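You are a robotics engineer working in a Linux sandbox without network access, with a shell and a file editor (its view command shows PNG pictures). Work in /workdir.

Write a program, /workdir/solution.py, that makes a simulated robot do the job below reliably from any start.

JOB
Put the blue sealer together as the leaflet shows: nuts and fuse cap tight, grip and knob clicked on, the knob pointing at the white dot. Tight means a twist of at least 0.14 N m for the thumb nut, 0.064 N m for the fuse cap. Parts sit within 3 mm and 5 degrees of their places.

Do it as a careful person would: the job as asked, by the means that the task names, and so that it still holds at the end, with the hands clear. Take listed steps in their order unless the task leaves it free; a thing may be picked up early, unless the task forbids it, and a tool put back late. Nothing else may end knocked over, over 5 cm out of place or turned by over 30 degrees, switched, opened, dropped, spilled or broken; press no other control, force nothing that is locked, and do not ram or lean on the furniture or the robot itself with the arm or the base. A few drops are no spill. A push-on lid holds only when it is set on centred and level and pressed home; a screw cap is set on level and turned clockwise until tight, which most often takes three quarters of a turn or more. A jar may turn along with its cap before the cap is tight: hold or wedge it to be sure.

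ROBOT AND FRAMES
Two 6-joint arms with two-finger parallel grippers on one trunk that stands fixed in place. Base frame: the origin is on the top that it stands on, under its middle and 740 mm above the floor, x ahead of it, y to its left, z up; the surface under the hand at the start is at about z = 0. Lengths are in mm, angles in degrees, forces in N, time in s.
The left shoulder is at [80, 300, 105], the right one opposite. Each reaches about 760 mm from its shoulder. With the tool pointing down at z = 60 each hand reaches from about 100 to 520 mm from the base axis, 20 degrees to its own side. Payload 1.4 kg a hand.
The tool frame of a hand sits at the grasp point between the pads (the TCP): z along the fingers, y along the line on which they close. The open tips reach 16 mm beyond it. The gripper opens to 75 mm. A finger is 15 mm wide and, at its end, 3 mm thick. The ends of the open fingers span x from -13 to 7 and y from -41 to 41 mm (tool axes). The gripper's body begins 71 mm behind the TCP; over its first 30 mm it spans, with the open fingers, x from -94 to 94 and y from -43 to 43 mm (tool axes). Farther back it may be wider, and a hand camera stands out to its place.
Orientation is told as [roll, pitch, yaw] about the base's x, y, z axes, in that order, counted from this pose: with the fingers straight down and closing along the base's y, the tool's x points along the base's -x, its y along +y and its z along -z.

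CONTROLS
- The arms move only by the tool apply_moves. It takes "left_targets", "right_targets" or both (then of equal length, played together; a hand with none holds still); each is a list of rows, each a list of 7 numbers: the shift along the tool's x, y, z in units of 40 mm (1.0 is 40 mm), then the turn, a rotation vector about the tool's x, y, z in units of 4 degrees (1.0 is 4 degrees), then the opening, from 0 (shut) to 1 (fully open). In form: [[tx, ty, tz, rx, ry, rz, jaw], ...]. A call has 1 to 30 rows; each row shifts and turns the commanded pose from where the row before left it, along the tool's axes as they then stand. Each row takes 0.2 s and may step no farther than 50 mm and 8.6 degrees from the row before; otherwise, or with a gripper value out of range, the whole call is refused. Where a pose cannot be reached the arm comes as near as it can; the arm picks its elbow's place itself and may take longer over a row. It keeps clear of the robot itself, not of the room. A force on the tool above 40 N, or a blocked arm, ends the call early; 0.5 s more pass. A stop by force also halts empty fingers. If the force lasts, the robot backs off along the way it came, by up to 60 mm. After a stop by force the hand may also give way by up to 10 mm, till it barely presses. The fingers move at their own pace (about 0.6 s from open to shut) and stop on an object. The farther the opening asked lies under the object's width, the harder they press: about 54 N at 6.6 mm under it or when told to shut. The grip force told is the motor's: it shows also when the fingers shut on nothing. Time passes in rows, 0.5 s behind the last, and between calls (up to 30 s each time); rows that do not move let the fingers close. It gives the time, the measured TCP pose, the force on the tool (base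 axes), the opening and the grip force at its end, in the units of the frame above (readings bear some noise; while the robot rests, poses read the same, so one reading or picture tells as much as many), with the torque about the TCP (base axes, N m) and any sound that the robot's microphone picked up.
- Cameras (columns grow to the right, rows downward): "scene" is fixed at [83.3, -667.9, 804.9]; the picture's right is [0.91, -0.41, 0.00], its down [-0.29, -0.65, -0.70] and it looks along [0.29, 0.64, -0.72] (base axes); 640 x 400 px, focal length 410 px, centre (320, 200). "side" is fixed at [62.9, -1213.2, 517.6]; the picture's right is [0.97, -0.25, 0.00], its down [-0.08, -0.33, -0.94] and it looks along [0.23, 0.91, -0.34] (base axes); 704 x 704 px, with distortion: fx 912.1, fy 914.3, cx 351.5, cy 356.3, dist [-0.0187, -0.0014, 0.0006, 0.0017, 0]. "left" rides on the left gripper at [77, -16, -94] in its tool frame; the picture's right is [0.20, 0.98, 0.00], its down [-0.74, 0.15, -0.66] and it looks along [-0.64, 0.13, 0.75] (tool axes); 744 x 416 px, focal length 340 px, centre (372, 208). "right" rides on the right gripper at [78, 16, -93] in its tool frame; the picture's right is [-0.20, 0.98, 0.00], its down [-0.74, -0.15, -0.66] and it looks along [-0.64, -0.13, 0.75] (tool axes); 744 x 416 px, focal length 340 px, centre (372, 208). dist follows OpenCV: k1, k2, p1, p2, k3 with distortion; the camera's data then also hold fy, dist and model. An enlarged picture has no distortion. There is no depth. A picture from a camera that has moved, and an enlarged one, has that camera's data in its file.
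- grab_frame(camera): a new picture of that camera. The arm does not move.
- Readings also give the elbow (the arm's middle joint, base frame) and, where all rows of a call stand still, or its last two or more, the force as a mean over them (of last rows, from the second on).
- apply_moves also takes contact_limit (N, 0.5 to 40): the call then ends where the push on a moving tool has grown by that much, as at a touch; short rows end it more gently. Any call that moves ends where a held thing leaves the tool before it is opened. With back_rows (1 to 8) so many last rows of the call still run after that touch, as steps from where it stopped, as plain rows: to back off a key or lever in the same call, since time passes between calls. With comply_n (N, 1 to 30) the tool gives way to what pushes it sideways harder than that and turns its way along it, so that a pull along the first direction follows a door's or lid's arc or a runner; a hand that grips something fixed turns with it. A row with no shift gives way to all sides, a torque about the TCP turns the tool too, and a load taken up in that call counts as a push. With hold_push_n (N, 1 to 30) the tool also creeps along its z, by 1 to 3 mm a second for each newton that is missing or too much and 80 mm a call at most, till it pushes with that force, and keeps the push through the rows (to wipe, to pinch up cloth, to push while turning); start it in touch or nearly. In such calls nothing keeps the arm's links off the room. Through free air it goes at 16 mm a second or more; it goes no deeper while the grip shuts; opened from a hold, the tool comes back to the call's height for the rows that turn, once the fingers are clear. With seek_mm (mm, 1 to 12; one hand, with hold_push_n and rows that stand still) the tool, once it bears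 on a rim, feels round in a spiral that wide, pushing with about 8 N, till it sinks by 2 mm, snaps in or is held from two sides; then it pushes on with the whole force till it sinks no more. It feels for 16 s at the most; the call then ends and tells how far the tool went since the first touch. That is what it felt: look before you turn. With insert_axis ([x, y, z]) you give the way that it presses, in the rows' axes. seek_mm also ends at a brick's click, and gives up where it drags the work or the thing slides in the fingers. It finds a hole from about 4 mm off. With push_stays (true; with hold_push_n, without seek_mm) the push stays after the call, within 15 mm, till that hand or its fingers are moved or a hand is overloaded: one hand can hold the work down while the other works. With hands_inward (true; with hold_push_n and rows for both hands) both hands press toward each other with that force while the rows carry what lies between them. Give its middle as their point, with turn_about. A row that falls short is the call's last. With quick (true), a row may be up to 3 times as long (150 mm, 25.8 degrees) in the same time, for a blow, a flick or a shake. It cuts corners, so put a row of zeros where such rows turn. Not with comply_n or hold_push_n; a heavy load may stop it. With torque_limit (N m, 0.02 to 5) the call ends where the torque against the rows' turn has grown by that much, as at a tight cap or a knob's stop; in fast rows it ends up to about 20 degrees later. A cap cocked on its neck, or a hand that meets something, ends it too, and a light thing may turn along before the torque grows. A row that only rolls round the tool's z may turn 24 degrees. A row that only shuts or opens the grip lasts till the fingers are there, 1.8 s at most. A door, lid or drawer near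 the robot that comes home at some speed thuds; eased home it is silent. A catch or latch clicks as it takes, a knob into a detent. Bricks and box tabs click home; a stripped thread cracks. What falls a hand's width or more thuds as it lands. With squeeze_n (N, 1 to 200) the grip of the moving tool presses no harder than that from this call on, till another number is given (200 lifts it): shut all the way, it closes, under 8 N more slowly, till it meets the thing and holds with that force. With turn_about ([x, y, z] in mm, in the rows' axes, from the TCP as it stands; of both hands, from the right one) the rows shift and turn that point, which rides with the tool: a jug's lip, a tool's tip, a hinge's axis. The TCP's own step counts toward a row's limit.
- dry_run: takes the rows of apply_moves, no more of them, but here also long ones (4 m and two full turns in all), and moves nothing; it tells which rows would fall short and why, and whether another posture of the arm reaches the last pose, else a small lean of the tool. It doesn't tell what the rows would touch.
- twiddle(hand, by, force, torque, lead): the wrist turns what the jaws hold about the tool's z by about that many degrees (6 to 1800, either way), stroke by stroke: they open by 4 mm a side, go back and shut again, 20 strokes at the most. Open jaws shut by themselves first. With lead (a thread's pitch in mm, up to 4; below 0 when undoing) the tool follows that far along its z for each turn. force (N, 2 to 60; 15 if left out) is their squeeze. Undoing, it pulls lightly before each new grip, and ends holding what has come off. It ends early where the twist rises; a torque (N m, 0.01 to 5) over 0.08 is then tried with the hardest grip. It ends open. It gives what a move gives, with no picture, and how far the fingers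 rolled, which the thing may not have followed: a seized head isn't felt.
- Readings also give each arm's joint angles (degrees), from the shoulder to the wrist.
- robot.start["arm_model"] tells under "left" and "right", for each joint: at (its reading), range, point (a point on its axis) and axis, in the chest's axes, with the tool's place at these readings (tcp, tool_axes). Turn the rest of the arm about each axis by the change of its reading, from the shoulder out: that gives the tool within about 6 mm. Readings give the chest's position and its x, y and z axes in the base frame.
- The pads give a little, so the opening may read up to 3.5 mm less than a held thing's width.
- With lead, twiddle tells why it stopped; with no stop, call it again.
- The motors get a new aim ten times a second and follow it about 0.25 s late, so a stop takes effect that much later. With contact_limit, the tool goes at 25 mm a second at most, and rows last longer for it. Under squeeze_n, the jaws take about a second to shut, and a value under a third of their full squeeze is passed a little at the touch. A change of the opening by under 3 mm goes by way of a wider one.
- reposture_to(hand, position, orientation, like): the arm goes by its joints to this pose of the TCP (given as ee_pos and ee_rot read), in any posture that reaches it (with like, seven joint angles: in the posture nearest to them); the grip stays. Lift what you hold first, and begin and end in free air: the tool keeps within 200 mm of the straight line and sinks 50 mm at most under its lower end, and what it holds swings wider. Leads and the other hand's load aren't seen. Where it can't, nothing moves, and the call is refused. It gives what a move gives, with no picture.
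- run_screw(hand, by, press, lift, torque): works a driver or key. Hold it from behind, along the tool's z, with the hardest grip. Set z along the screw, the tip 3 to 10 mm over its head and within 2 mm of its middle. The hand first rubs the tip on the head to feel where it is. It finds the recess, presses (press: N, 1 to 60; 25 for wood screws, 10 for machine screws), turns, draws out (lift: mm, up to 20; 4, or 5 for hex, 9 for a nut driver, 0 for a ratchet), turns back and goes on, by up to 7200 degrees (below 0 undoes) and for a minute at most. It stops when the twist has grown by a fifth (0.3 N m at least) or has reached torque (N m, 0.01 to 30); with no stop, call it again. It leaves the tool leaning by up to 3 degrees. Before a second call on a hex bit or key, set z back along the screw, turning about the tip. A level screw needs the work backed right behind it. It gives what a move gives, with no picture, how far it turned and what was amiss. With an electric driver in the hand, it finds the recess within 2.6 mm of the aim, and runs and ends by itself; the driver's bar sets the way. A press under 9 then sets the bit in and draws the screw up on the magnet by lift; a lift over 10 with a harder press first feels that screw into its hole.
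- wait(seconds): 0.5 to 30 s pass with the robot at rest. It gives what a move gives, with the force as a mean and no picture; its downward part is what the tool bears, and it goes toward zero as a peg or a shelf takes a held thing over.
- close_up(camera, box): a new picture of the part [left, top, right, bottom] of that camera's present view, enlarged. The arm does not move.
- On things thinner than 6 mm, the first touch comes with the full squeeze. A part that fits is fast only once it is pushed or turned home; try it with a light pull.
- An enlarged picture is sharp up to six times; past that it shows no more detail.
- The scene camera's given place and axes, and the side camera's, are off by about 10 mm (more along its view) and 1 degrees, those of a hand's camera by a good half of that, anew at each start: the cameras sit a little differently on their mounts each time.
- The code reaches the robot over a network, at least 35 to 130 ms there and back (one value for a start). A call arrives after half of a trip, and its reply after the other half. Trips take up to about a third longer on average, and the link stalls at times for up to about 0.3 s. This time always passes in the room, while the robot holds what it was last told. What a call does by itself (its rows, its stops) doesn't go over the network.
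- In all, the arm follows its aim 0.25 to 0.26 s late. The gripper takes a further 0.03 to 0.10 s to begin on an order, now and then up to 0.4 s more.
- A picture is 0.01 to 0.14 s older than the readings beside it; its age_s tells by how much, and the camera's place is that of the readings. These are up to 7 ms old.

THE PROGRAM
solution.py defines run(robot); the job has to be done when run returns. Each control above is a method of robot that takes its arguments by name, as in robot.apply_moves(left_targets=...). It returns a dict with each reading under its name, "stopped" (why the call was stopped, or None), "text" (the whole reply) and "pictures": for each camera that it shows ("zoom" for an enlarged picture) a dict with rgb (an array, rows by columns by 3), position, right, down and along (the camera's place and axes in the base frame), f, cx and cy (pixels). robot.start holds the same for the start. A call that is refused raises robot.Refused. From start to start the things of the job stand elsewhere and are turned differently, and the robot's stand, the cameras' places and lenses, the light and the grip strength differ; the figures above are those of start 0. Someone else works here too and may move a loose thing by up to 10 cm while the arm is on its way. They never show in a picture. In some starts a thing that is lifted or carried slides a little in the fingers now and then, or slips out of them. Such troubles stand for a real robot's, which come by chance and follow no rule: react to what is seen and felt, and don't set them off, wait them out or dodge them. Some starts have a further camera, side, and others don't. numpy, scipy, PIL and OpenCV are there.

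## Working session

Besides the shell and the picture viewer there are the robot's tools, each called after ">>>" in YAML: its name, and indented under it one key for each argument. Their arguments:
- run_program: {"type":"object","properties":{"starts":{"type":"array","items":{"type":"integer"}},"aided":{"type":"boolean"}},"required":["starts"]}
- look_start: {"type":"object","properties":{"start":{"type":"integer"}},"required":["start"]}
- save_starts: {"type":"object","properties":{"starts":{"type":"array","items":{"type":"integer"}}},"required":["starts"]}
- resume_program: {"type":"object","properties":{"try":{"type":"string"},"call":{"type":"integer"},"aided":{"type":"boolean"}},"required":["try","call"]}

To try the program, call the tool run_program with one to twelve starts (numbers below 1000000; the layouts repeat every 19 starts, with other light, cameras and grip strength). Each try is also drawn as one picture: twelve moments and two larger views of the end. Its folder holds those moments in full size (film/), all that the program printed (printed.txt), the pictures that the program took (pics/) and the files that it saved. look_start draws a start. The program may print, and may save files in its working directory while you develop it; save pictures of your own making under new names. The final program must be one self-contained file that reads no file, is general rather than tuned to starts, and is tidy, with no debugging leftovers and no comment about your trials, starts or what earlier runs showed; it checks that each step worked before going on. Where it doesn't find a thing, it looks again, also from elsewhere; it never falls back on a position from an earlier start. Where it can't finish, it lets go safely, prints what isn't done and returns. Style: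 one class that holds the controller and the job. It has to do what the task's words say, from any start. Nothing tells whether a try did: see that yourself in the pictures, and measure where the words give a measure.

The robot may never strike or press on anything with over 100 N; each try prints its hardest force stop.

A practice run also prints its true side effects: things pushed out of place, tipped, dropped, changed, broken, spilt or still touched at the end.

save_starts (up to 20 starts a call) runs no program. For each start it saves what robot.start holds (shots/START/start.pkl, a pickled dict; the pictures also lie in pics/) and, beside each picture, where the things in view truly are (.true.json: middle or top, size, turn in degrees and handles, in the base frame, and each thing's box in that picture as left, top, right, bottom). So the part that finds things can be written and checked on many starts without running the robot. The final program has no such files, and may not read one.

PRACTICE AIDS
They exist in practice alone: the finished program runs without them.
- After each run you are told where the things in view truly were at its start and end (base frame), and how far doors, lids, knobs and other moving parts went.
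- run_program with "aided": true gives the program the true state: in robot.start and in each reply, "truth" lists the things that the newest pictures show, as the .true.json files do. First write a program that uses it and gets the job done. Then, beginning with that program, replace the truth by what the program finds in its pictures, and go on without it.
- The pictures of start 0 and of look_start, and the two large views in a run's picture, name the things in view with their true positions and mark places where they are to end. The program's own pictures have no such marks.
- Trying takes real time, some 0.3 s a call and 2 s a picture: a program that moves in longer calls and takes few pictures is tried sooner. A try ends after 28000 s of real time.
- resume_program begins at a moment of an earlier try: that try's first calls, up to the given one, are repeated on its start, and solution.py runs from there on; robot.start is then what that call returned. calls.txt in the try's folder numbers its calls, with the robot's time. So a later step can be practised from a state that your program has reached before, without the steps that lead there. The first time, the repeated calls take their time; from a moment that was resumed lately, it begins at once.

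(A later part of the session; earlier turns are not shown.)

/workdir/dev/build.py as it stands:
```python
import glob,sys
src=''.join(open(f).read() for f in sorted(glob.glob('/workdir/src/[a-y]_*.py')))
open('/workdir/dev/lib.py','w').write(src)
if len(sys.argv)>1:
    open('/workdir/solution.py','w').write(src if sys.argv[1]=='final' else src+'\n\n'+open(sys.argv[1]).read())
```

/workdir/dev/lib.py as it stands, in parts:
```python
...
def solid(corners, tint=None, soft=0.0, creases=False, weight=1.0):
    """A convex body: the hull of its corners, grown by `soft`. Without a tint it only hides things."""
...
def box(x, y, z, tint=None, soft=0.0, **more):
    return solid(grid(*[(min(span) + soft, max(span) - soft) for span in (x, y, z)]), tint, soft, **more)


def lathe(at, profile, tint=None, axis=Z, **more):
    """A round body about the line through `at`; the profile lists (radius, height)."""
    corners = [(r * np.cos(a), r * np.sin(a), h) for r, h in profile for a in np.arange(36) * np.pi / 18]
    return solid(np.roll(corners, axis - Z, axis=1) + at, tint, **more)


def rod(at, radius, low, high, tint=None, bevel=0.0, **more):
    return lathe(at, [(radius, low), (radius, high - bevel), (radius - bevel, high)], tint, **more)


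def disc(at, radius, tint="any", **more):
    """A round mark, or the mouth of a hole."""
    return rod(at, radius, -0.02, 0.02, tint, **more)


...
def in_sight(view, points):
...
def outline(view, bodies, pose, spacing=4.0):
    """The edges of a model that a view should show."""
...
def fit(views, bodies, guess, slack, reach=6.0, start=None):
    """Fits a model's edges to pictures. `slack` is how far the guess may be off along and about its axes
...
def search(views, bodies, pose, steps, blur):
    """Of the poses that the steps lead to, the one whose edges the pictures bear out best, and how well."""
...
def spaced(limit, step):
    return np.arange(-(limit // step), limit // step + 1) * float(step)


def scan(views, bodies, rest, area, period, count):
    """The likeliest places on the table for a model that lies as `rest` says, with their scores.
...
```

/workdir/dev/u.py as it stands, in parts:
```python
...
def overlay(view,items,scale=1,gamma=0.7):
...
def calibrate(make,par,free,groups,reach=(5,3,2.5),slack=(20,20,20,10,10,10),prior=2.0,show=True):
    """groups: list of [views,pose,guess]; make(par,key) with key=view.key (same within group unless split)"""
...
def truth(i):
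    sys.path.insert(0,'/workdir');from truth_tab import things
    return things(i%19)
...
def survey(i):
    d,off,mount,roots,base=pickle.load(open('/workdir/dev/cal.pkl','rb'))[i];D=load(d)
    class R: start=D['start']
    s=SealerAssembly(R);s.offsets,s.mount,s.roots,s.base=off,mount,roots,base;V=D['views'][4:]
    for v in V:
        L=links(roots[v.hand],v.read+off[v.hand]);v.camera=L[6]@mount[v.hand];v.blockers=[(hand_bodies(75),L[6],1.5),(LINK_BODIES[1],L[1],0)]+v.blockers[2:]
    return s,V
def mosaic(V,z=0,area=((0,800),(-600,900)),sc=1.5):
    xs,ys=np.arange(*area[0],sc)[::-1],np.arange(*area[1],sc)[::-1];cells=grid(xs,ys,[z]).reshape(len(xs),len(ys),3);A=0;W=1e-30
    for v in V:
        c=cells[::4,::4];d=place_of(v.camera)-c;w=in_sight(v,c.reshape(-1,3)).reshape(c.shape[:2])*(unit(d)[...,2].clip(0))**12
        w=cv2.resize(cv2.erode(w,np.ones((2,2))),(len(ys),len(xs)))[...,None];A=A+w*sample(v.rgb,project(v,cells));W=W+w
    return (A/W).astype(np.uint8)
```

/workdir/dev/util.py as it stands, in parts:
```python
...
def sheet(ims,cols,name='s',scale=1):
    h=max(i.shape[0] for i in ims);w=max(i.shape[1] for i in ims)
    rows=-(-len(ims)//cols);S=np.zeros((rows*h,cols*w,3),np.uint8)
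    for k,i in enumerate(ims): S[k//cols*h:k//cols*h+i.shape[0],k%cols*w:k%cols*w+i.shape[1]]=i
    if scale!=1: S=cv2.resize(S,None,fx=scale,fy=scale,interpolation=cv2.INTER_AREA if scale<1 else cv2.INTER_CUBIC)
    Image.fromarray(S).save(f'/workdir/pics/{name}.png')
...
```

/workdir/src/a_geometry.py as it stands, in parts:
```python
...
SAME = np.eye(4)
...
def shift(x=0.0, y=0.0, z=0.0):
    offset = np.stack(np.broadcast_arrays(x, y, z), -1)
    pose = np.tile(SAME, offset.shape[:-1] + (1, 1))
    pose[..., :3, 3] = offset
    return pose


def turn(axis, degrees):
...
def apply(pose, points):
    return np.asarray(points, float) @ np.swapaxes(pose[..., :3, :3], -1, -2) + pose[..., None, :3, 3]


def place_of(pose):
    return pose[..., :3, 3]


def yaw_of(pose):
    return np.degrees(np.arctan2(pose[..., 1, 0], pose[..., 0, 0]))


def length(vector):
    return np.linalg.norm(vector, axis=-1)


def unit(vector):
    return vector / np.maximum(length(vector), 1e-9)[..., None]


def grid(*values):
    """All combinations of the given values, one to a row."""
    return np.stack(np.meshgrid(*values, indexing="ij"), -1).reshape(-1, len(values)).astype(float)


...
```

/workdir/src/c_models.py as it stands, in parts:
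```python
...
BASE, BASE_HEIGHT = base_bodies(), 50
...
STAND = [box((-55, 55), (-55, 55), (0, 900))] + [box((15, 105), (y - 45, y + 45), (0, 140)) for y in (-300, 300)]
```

View /workdir/pics/s.png

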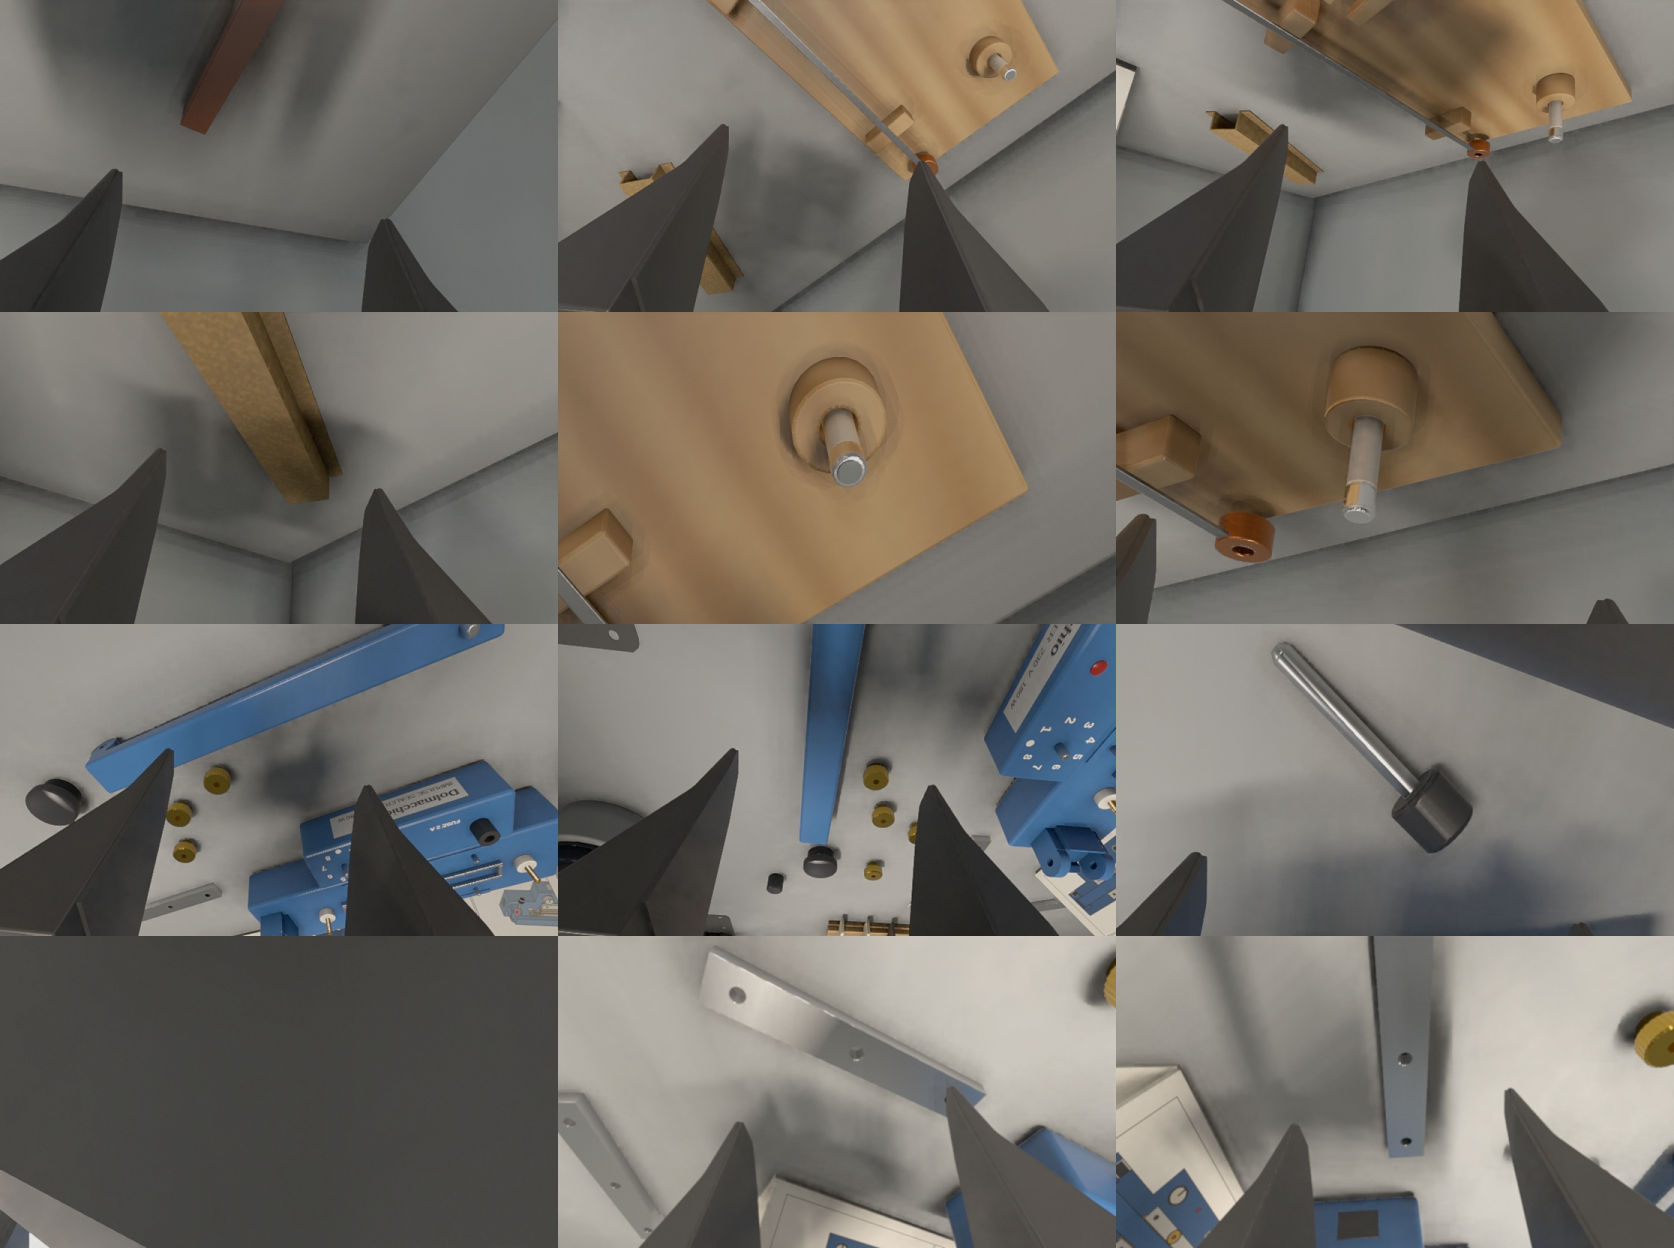

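View /workdir/pics/s2.png

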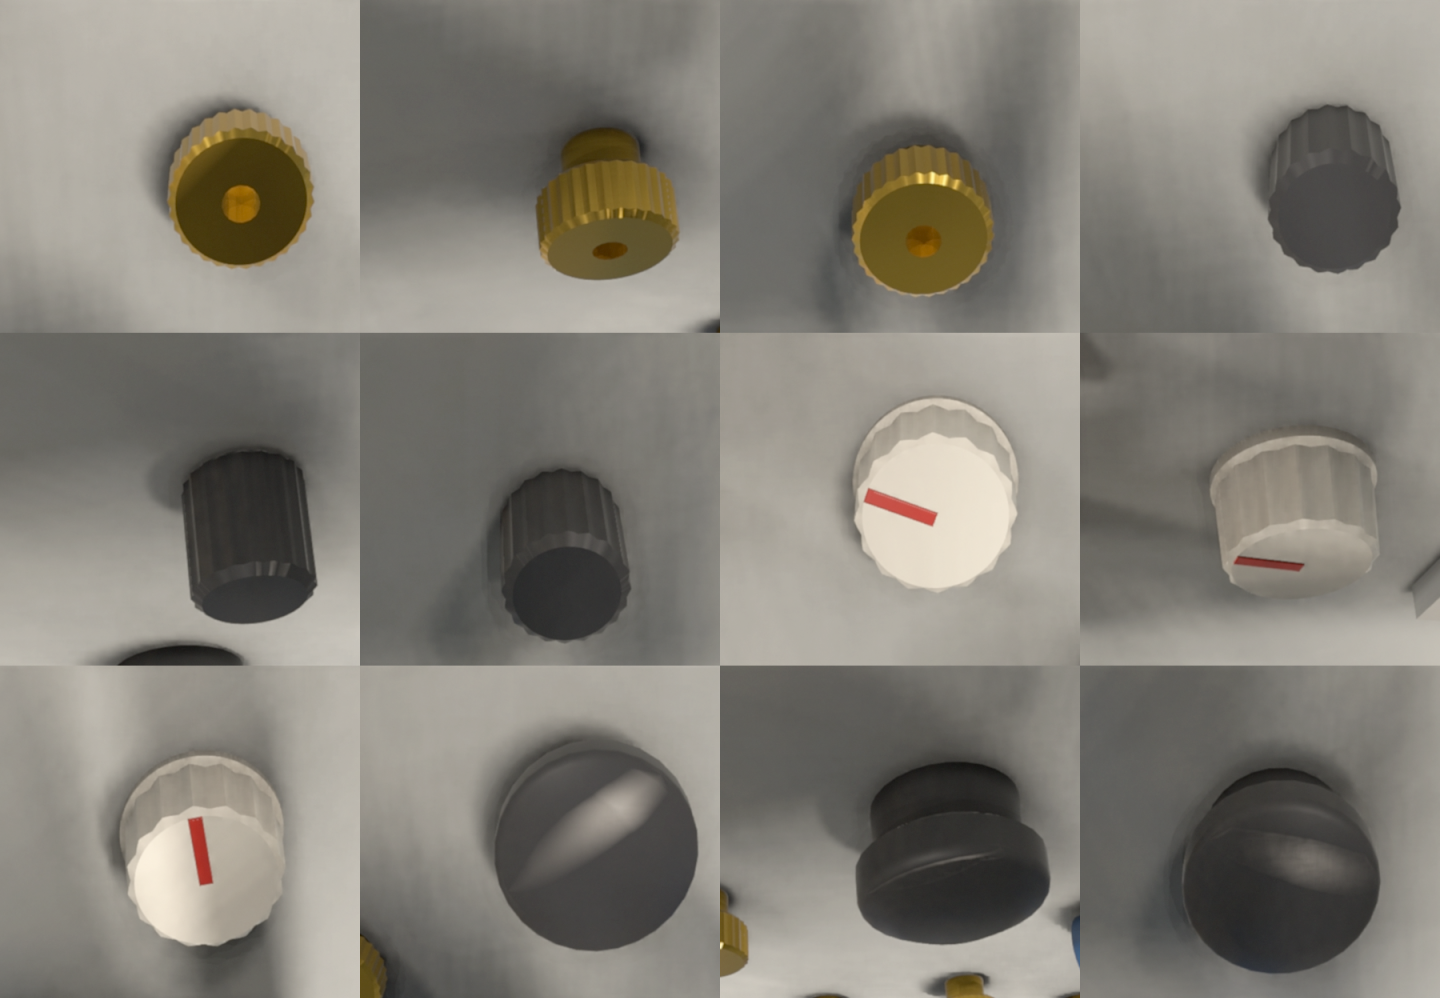

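```bash
cd /workdir/dev && export OMP_NUM_THREADS=1 && python cal_parts.py nut cap knob grip strip cover elem fuse pin arm 2>&1 | cut -c1-400; sed -n 1,40p /workdir/shots/0/pics/000_scene.true.json | head -c 1500
```

```text
nut
r=11.19(0.07) z1=8.71(0.27) b=1.39(0.11) b2=0.47(0.32) rt=10.04(0.06) rc=6.38(0.09) rh=2.87(0.04)
scores [0.86 0.89 0.85]
cap
r=10.03(0.07) b=1.16(0.36) rt=9.77(0.07)
scores [0.6  0.34 0.63]
knob
r=12.57(0.04) r2=11.90(0.04) z1=0.97(0.08) h=14.19(0.10) a=0.30(0.13) b=10.64(0.14) w=1.06(0.03)
scores [0.74 0.73 0.69]
grip
r=19.62(0.59) z1=13.35(0.45) z2=20.95(0.65) z3=25.17(1.24) rc=15.72(0.48)
scores [0.78 0.76 0.58]
strip
w=9.96(0.09) h=8.01(0.18) d=52.01(0.32) r=2.69(0.19) r0=2.91(0.16)
scores [0.74 0.71 0.94]
cover
w=12.49(0.20) h=16.77(0.83) f=20.67(0.47) t=1.42(0.87)
scores [0.72 0.96]
elem
r=7.91(0.14) h=8.16(0.33) rh=3.23(0.18) w=1.96(0.07) z0=6.55(0.21) z1=7.33(0.30)
scores [0.87 0.93 0.86]
fuse
z0=25.16(0.28) r=2.90(0.04) rs=8.74(0.08) hs=11.79(0.13) rh=3.51(0.06)
scores [0.79 0.7  0.75]
pin
r=8.72(0.13) l=14.43(0.22) s=49.80(0.58) c=1.94(0.55)
scores [0.91]
arm
x0=-144.04(1.07) x1=142.15(1.06) w=13.92(0.27) z0=17.93(0.87) z1=36.05(0.85) s=2.04(1.15) px=-124.13(1.03) pr=2.86(0.50) ph=45.67(1.38) lx=133.74(1.11) lz=11.23(0.88) lr=10.23(0.58) lw=13.93(0.61) q0=-75.27(0.70) q1=55.24(1.38) qw=7.96(0.85) qh=4.00(1.50)
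scores [0.88 0.74 0.99]
{"time_s": 0.0, "things": [{"name": "sealer base", "centre": [333.0, 37.0, 45.0], "size": [290.0, 128.0, 90.0], "yaw": -91.0, "tilt": 0, "foot_top_z": [0.0, 90.0], "box": [255, 162, 335, 251]}, {"name": "insulating bar", "centre": [208.0, 308.0, 7.0], "size": [140.0, 14.0, 14.0], "yaw": -57.0, "tilt": 0, "foot_top_z": [0.0, 14.0], "box": [199, 154, 238, 175]}, {"name": "heating element", "centre": [378.0, 318.0, 18.0], "size": [200.0, 16.0, 8.0], "yaw": -91.0, "tilt": 0, "foot_top_z": [14.0, 22.0], "box": [258, 127, 283, 165]}, {"name": "strip cover", "centre": [542.0, 327.0, 8.0], "size": [136.0, 41.0, 17.0], "yaw": -136.0, "tilt": 0, "foot_top_z": [0.0, 17.0], "box": [302, 119, 329, 148]}, {"name": "clamp strip", "centre": [582.0, -291.0, 4.0], "size": [130.0, 20.0, 8.0], "yaw": -111.0, "tilt": 0, "foot_top_z": [0.0, 8.0], "box": [429, 250, 453, 298]}, {"name": "clamp strip", "centre": [474.0, -270.0, 4.0], "size": [130.0, 20.0, 8.0], "yaw": 87.0, "tilt": 0, "foot_top_z": [0.0, 8.0], "box": [380, 260, 416, 308]}, {"name": "fuse", "centre": [314.0, 379.0, 24.0], "size": [6.0, 6.0, 32.0], "yaw": 89.0, "tilt": 0, "foot_top_z": [8.0, 40.0]}, {"name": "pressure arm", "centre": [117.0, 42.0, 23.0], "size": [286.0, 28.0, 46.0], "yaw": -91.0, "tilt": 0, "foot_top_z": [0.0, 46.0], "box": [191, 192, 232, 283]}, {"name": "hinge pin", "centre": [204.0, 144.0, 7.0], "size": [18.0, 64.0, 18.0], "yaw": 135.0, "tilt": 7, "foot_top_z": [-6.0, 20.0], "box": [226, 190, 240, 210]}, {"name": "t
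```

```bash
cd /workdir/dev && export OMP_NUM_THREADS=1 && cat > a.py <<'E'
from u import *
ims=[]
for i in (0,1,2,3,4,6,7,9,11,13,14,18):
    s,V=survey(i);e=[t for t in truth(i) if t['name']=='heating element'][0];x,y=e['centre'][:2]
    ims.append((255*(mosaic(V,14,((x-130,x+60),(y-135,y+135)),.66)/255)**.7).astype(np.uint8))
sheet(ims,4,'s')
ims=[]
for i in (0,3,7,13):
    s,V=survey(i);y=s.base[1,3]
    ims.append((255*(mosaic(V,0,((0,800),(y-750,y+500)),1.6)/255)**.7).astype(np.uint8))
sheet(ims,2,'s2')
E
python a.py
```

```text
(no output)
```

View /workdir/pics/s.png

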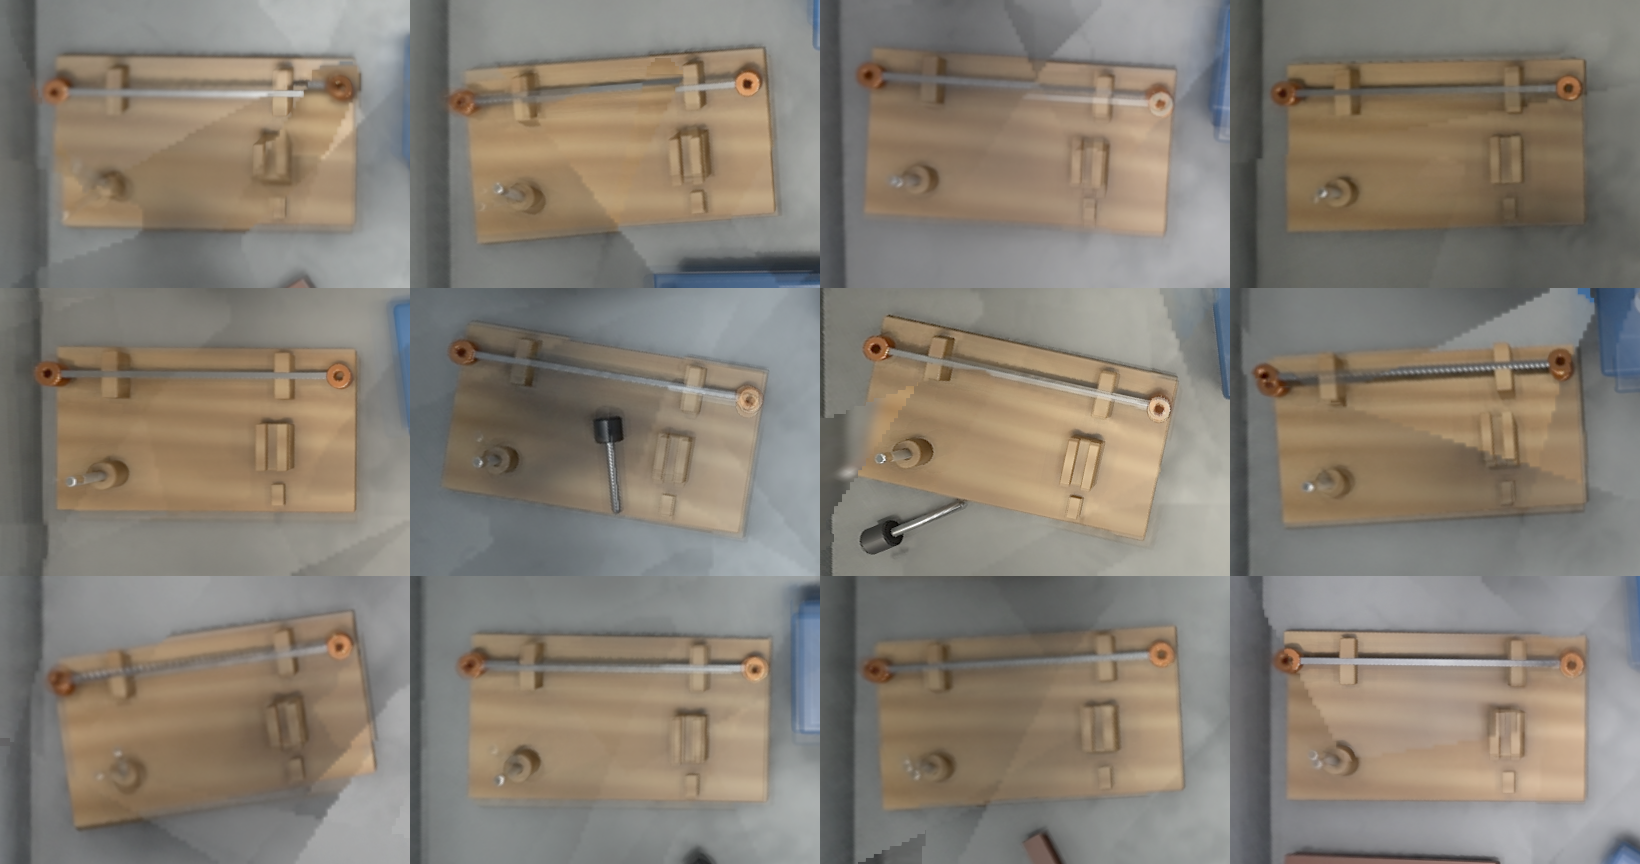

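View /workdir/pics/s2.png

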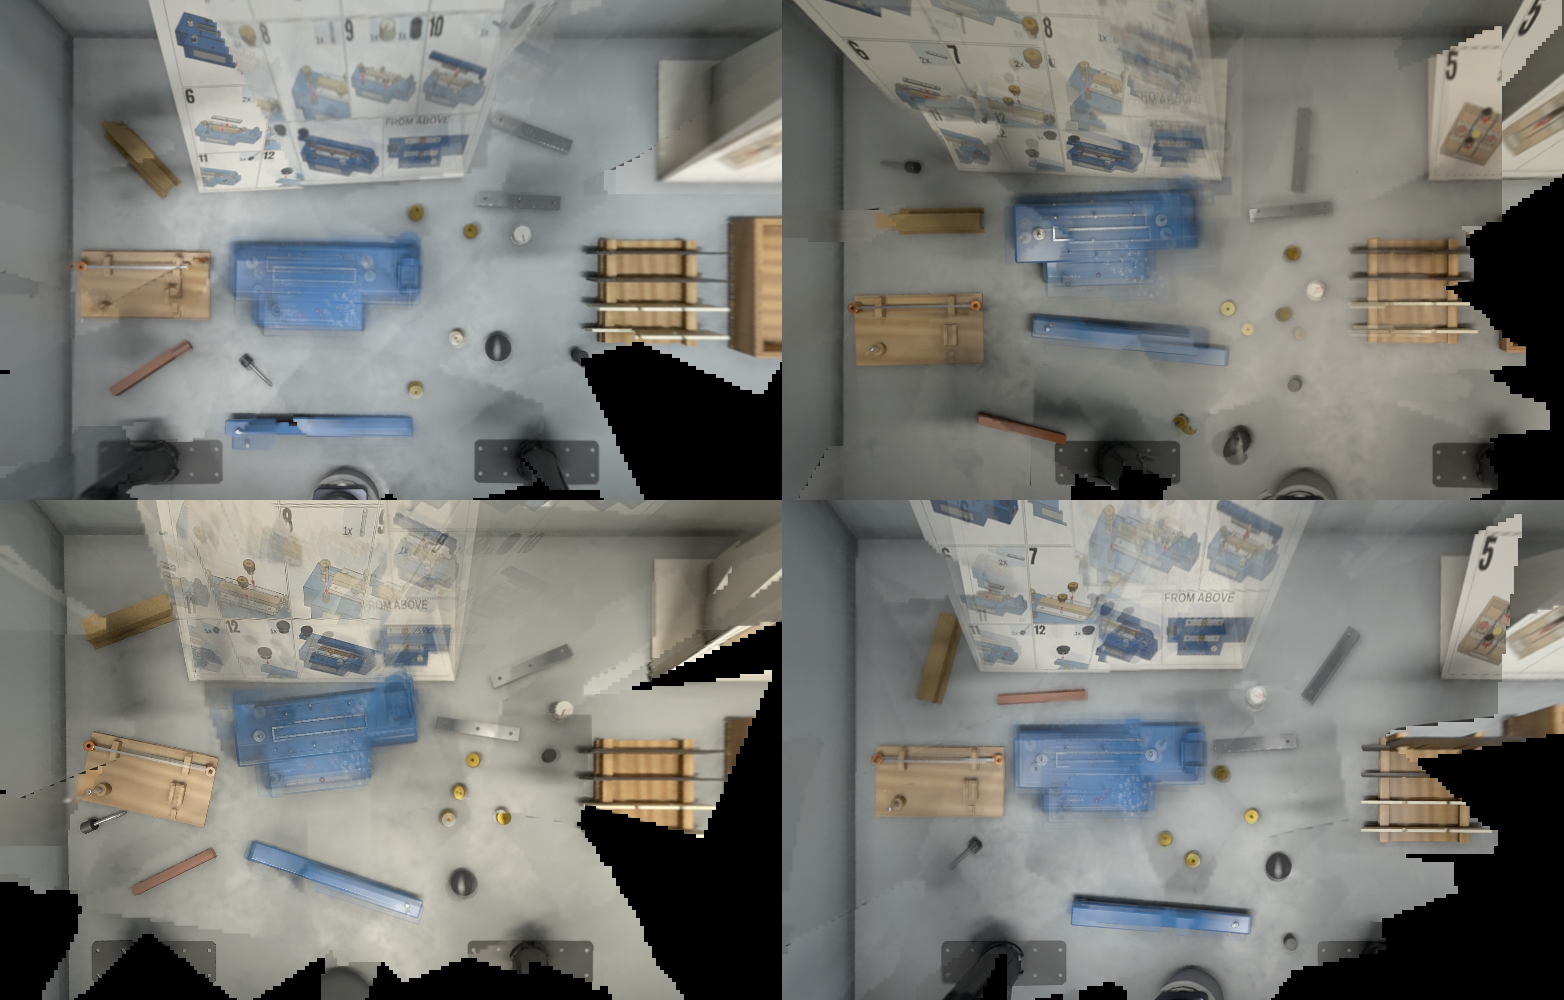

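```bash
cd /workdir/dev && export OMP_NUM_THREADS=1 && cat >> ../src/c_models.py <<'E'

# The parts stand on their origins, the long ones along x.
BAR = [box((-70, 70), (-7, 7), (0, 14), "red", 0.7)]
ELEMENT = [box((-84, 84), (-2, 2), (6.6, 7.3), "any", weight=0.3)] + [
    body for x in (-92, 92) for body in (rod((x, 0, 0), 7.9, 0, 8, "red", 0.4), disc((x, 0, 8), 3.2))]
NUT = [lathe((0, 0, 0), [(10.2, 8.4), (10.75, 8.9), (10.75, 16.7), (9.7, 18)], "brass"), rod((0, 0, 0), 6.1, 0, 8.4, "brass"),
       disc((0, 0, 18), 2.75), disc((0, 0, 18), 9.65, weight=0.5)]
COVER = [box((-68, 68), (-12.3, 12.3), (0, 17), "brass", 0.1, creases=True), box((-68, 68), (-20.5, 20.5), (0, 1), "brass")]
STRIP = [box((-65, 65), (-10, 10), (0, 8), "any", 0.3, creases=True)] + [disc((x, 0, 8), 2.9, weight=3) for x in (-52, 0, 52)]
FUSE = [rod((0, 0, 0), 2.95, 0, 32, "any", 0.4, creases=True)]
KNOB = [lathe((0, 0, 0), [(13, 1.5), (12.4, 16), (11.7, 16.7)], "any", creases=True), rod((0, 0, 0), 13.4, 0, 1.5, "any"),
        box((-1.1, 1.1), (-11.2, -0.3), (16.7, 17), "red", weight=2)]
CAP = [lathe((0, 0, 0), [(9.8, 0), (9.8, 20.7), (8.7, 22)], "black")]
LEVER = [box((-143, 143), (-14, 14), (18, 36), "blue", 2), rod((-124, 0, 0), 3.5, 36, 46, "unblue", 1, weight=3),
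         rod((133, 0, 10), 10, -14, 14, "blue", axis=Y), box((-75, 55), (-8, 8), (0, 18)),
         disc((133, -14, 10), 3.5, axis=Y), disc((133, 14, 10), 3.5, axis=Y)]
PIN = [lathe((0, 0, 0), [(8.1, -14), (8.9, -13.2), (8.9, -0.8), (8.1, 0)], "black", axis=X),
       lathe((0, 0, 0), [(3, 0), (3, 48.2), (2, 50)], "any", axis=X)]
GRIP = [lathe((0, 0, 0), [(19.4, 13.2), (19.9, 13.7), (19.9, 21.3), (18.4, 22.8), (12, 25), (3, 26)], "black"),
        rod((0, 0, 0), 15.3, 0, 13.2, "black")]
BOARD = [box((-100, 100), (-55, 55), (0, 8), "brass", 0.7), rod((-60, -30, 0), 8.7, 8, 20, "any", 0.4, creases=True),
         box((38, 62), (-25, 6), (8, 24), "any", weight=0.3), box((46, 54), (-47, -34), (8, 18), "any", weight=0.3)] + [
    box((x - 5, x + 5), (20, 50), (8, 20.5), "any", weight=0.3) for x in (-55, 55)]
E
python build.py; cat > d1.py <<'E'
from u import *
K={'insulating bar':(BAR,SAME,180),'heating element':(ELEMENT,shift(z=14),180),'thumb nut':(NUT,SAME,1),'strip cover':(COVER,SAME,180),'clamp strip':(STRIP,SAME,180),
'fuse':(FUSE,shift(z=8),1),'timer knob':(KNOB,SAME,360),'fuse cap':(CAP,SAME,1),'pressure arm':(LEVER,SAME,360),'hinge pin':(PIN,shift(z=8.9)@turn(Y,7)@shift(-12),360),'palm grip':(GRIP,SAME,1),'board':(BOARD,SAME,360)}
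def confirm(views,bodies,guess):
    pts=apply(guess,np.vstack([b.middle+b.half*grid([-.8,.8],[-.8,.8],[1]) for b in bodies]))
    w=np.array([in_sight(v,pts).mean()**2*v.focal/length(place_of(v.camera)-pts.mean(0))*(unit(place_of(v.camera)-pts.mean(0))[2]) for v in views])
    best=[views[i] for i in np.argsort(-w)[:3] if w[i]>.35*w.max()]
    if not best: return guess,0,0
    pose,sc=fit(best,bodies,guess,(4,4,.7,.3,.3,4),5)
    ss=[fit([v],bodies,pose,(1.5,1.5,1,.3,.3,1),3)[1] for v in best]
    return pose,np.mean(ss),len(best)
if __name__=='__main__':
  R={n:[] for n in K}
  for i in (0,1,2,3,4,6,7,9,11,13,14,18):
    s,V=survey(i);y=s.base[1,3];T=truth(i)
    for v in V: v.blockers+=[(BASE,s.base,0),(STAND,SAME,0)]
    for n in sys.argv[1:] or K:
        n=[k for k in K if k.endswith(n)][0];b,rest,per=K[n];t0=time.time()
        tr=[np.array(t['centre'][:2]) for t in T if t['name']==n]
        if n=='board':
            e=[t for t in T if t['name']=='heating element'][0];tr=[place_of(shift(*e['centre'])@turn(Z,e['yaw'])@shift(0,-35))[:2]]
        C=scan(V,b,rest,((20,680),(y-500,y+440)),per,len(tr)+5);good=[];bad=[]
        for k,(g,sc) in enumerate(C):
            p,f,nv=confirm(V,b,g);c=place_of(p@shift(18 if n=='hinge pin' else 0))[:2];d=min(length(c-t) for t in tr)
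            (good if d<8 else bad).append((f,sc,k,d,c))
        w=max(bad,key=lambda x:x[0]) if bad else (0,0,0,0,np.zeros(2))
        R[n].append(f"{i}:"+'/'.join(f'{f*100:.0f}({sc*100:.0f})' for f,sc,k,d,c in good)+'!'*(len(tr)-len(good))+f"|{w[0]*100:.0f}({w[1]*100:.0f})")
  for n in R:
    if R[n]: print(n,' '.join(R[n]))
E
time (python d1.py bar element nut cover strip fuse > /tmp/o1 & python d1.py knob cap arm pin grip board > /tmp/o2; wait); cat /tmp/o1 /tmp/o2
```

```text
timer knob 0:!|50(66) 1:!|54(61) 2:82(62)|65(67) 3:65(62)|52(67) 4:63(80)|58(74) 6:69(58)|58(64) 7:!|59(59) 9:!|55(68) 11:!|52(79) 13:!|53(78) 14:!|56(58) 18:71(83)|56(65)
fuse cap 0:!|64(69) 1:!|54(60) 2:!|65(62) 3:82(67)|68(83) 4:!|57(76) 6:!|54(65) 7:92(76)|54(68) 9:88(70)|53(68) 11:!|67(71) 13:!|73(78) 14:!|73(70) 18:!|48(65)
pressure arm 0:90(81)|23(27) 1:83(76)|28(29) 2:88(82)|26(31) 3:54(64)|25(25) 4:75(77)|30(35) 6:41(62)|30(26) 7:85(80)|36(31) 9:77(80)|32(26) 11:81(83)|34(26) 13:73(76)|32(29) 14:89(83)|29(30) 18:88(84)|30(28)
hinge pin 0:90(64)|66(69) 1:95(69)|79(69) 2:!|68(56) 3:!|71(68) 4:!|63(70) 6:!|62(67) 7:86(66)|68(64) 9:!|64(63) 11:!|63(61) 13:!|56(70) 14:!|66(63) 18:!|54(65)
palm grip 0:84(69)|46(52) 1:91(52)|49(49) 2:85(61)|48(51) 3:80(66)|49(42) 4:88(60)|70(49) 6:86(69)|57(49) 7:88(78)|52(49) 9:97(77)|52(41) 11:!|44(36) 13:94(93)|51(56) 14:97(83)|59(51) 18:90(66)|64(47)
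board 0:81(78)|54(26) 1:87(77)|38(31) 2:86(76)|43(25) 3:90(80)|33(31) 4:88(80)|47(30) 6:88(77)|52(34) 7:88(78)|52(22) 9:!|83(74) 11:88(79)|45(26) 13:62(77)|28(27) 14:90(76)|55(28) 18:90(78)|41(31)Traceback (most recent call last):
  File "/workdir/dev/d1.py", line 24, in <module>
    p,f,nv=confirm(V,b,g);c=place_of(p@shift(18 if n=='hinge pin' else 0))[:2];d=min(length(c-t) for t in tr)
                                                                                 ~~~^^^^^^^^^^^^^^^^^^^^^^^^^
ValueError: min() iterable argument is empty

real	3m21.635s
user	4m40.221s
sys	1m26.159s
```

```bash
cd /workdir/dev && export OMP_NUM_THREADS=1 && cat > a.py <<'E'
from u import *
def mk(p,key=None):
    c,s_=np.sin(np.radians(p['t'])),np.cos(np.radians(p['t']))
    return [solid([(p['l']*k*c+d,y,p['z']+p['l']*k*s_) for k in (0,1) for y in (-p['w'],p['w']) for d in (0,1)],'white')]
par=dict(t=32,l=300,w=213,z=2);G=[];ims=[]
for i in (0,3,7,13):
    s,V=survey(i);y=s.base[1,3]
    for v in V: v.blockers+=[(BASE,s.base,0),(STAND,SAME,0)]
    g=shift(505,y-30);st=grid(spaced(30,5),spaced(50,5),[0],[0],[0],spaced(6,1))
    VV=[v for v in V if len(outline(v,mk(par),g).points)>30]
    g,sc=search(VV,mk(par),g,st,3);g,sc=fit(VV,mk(par),g,(9,9,.1,.01,.01,3),10);print(place_of(g),yaw_of(g),sc,y,len(VV));G.append([VV,g,g])
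calibrate(mk,par,list(par),G,(30,25,20,15,10,8,6,4,3),slack=(20,20,.01,.01,.01,5),prior=20)
for VV,g,_ in G:
    print(place_of(g),yaw_of(g))
    VV.sort(key=lambda v:-len(outline(v,mk(par),g).points))
    ims+=[overlay(v,[(mk(par),g)]) for v in VV[:3]]
sheet(ims,3,'s',.7)
E
python a.py
```

```text
[503.43  24.31   0.16] 3.0249597599317615 0.6280624314010376 55.87271715010325 17
[518.23 348.11   0.11] -2.273637802095582 0.5066749639313212 338.065858278437 15
[507.33  28.19   0.08] 0.16881827518544656 0.4764592162288983 47.07462227523221 17
[525.46 127.72   0.16] 0.5160419982749785 0.5949485758724509 154.34567624095354 17
t=30.00(0.05) l=300.82(0.13) w=210.28(0.07) z=5.35(0.14)
scores [0.87 0.83 0.91 0.79]
[501.46  24.7    0.16] 2.8235879825349857
[517.03 343.7    0.12] -2.4149887538772896
[506.01  29.93   0.08] 0.2103105643126429
[523.87 126.76   0.16] 0.49065816424125835
```

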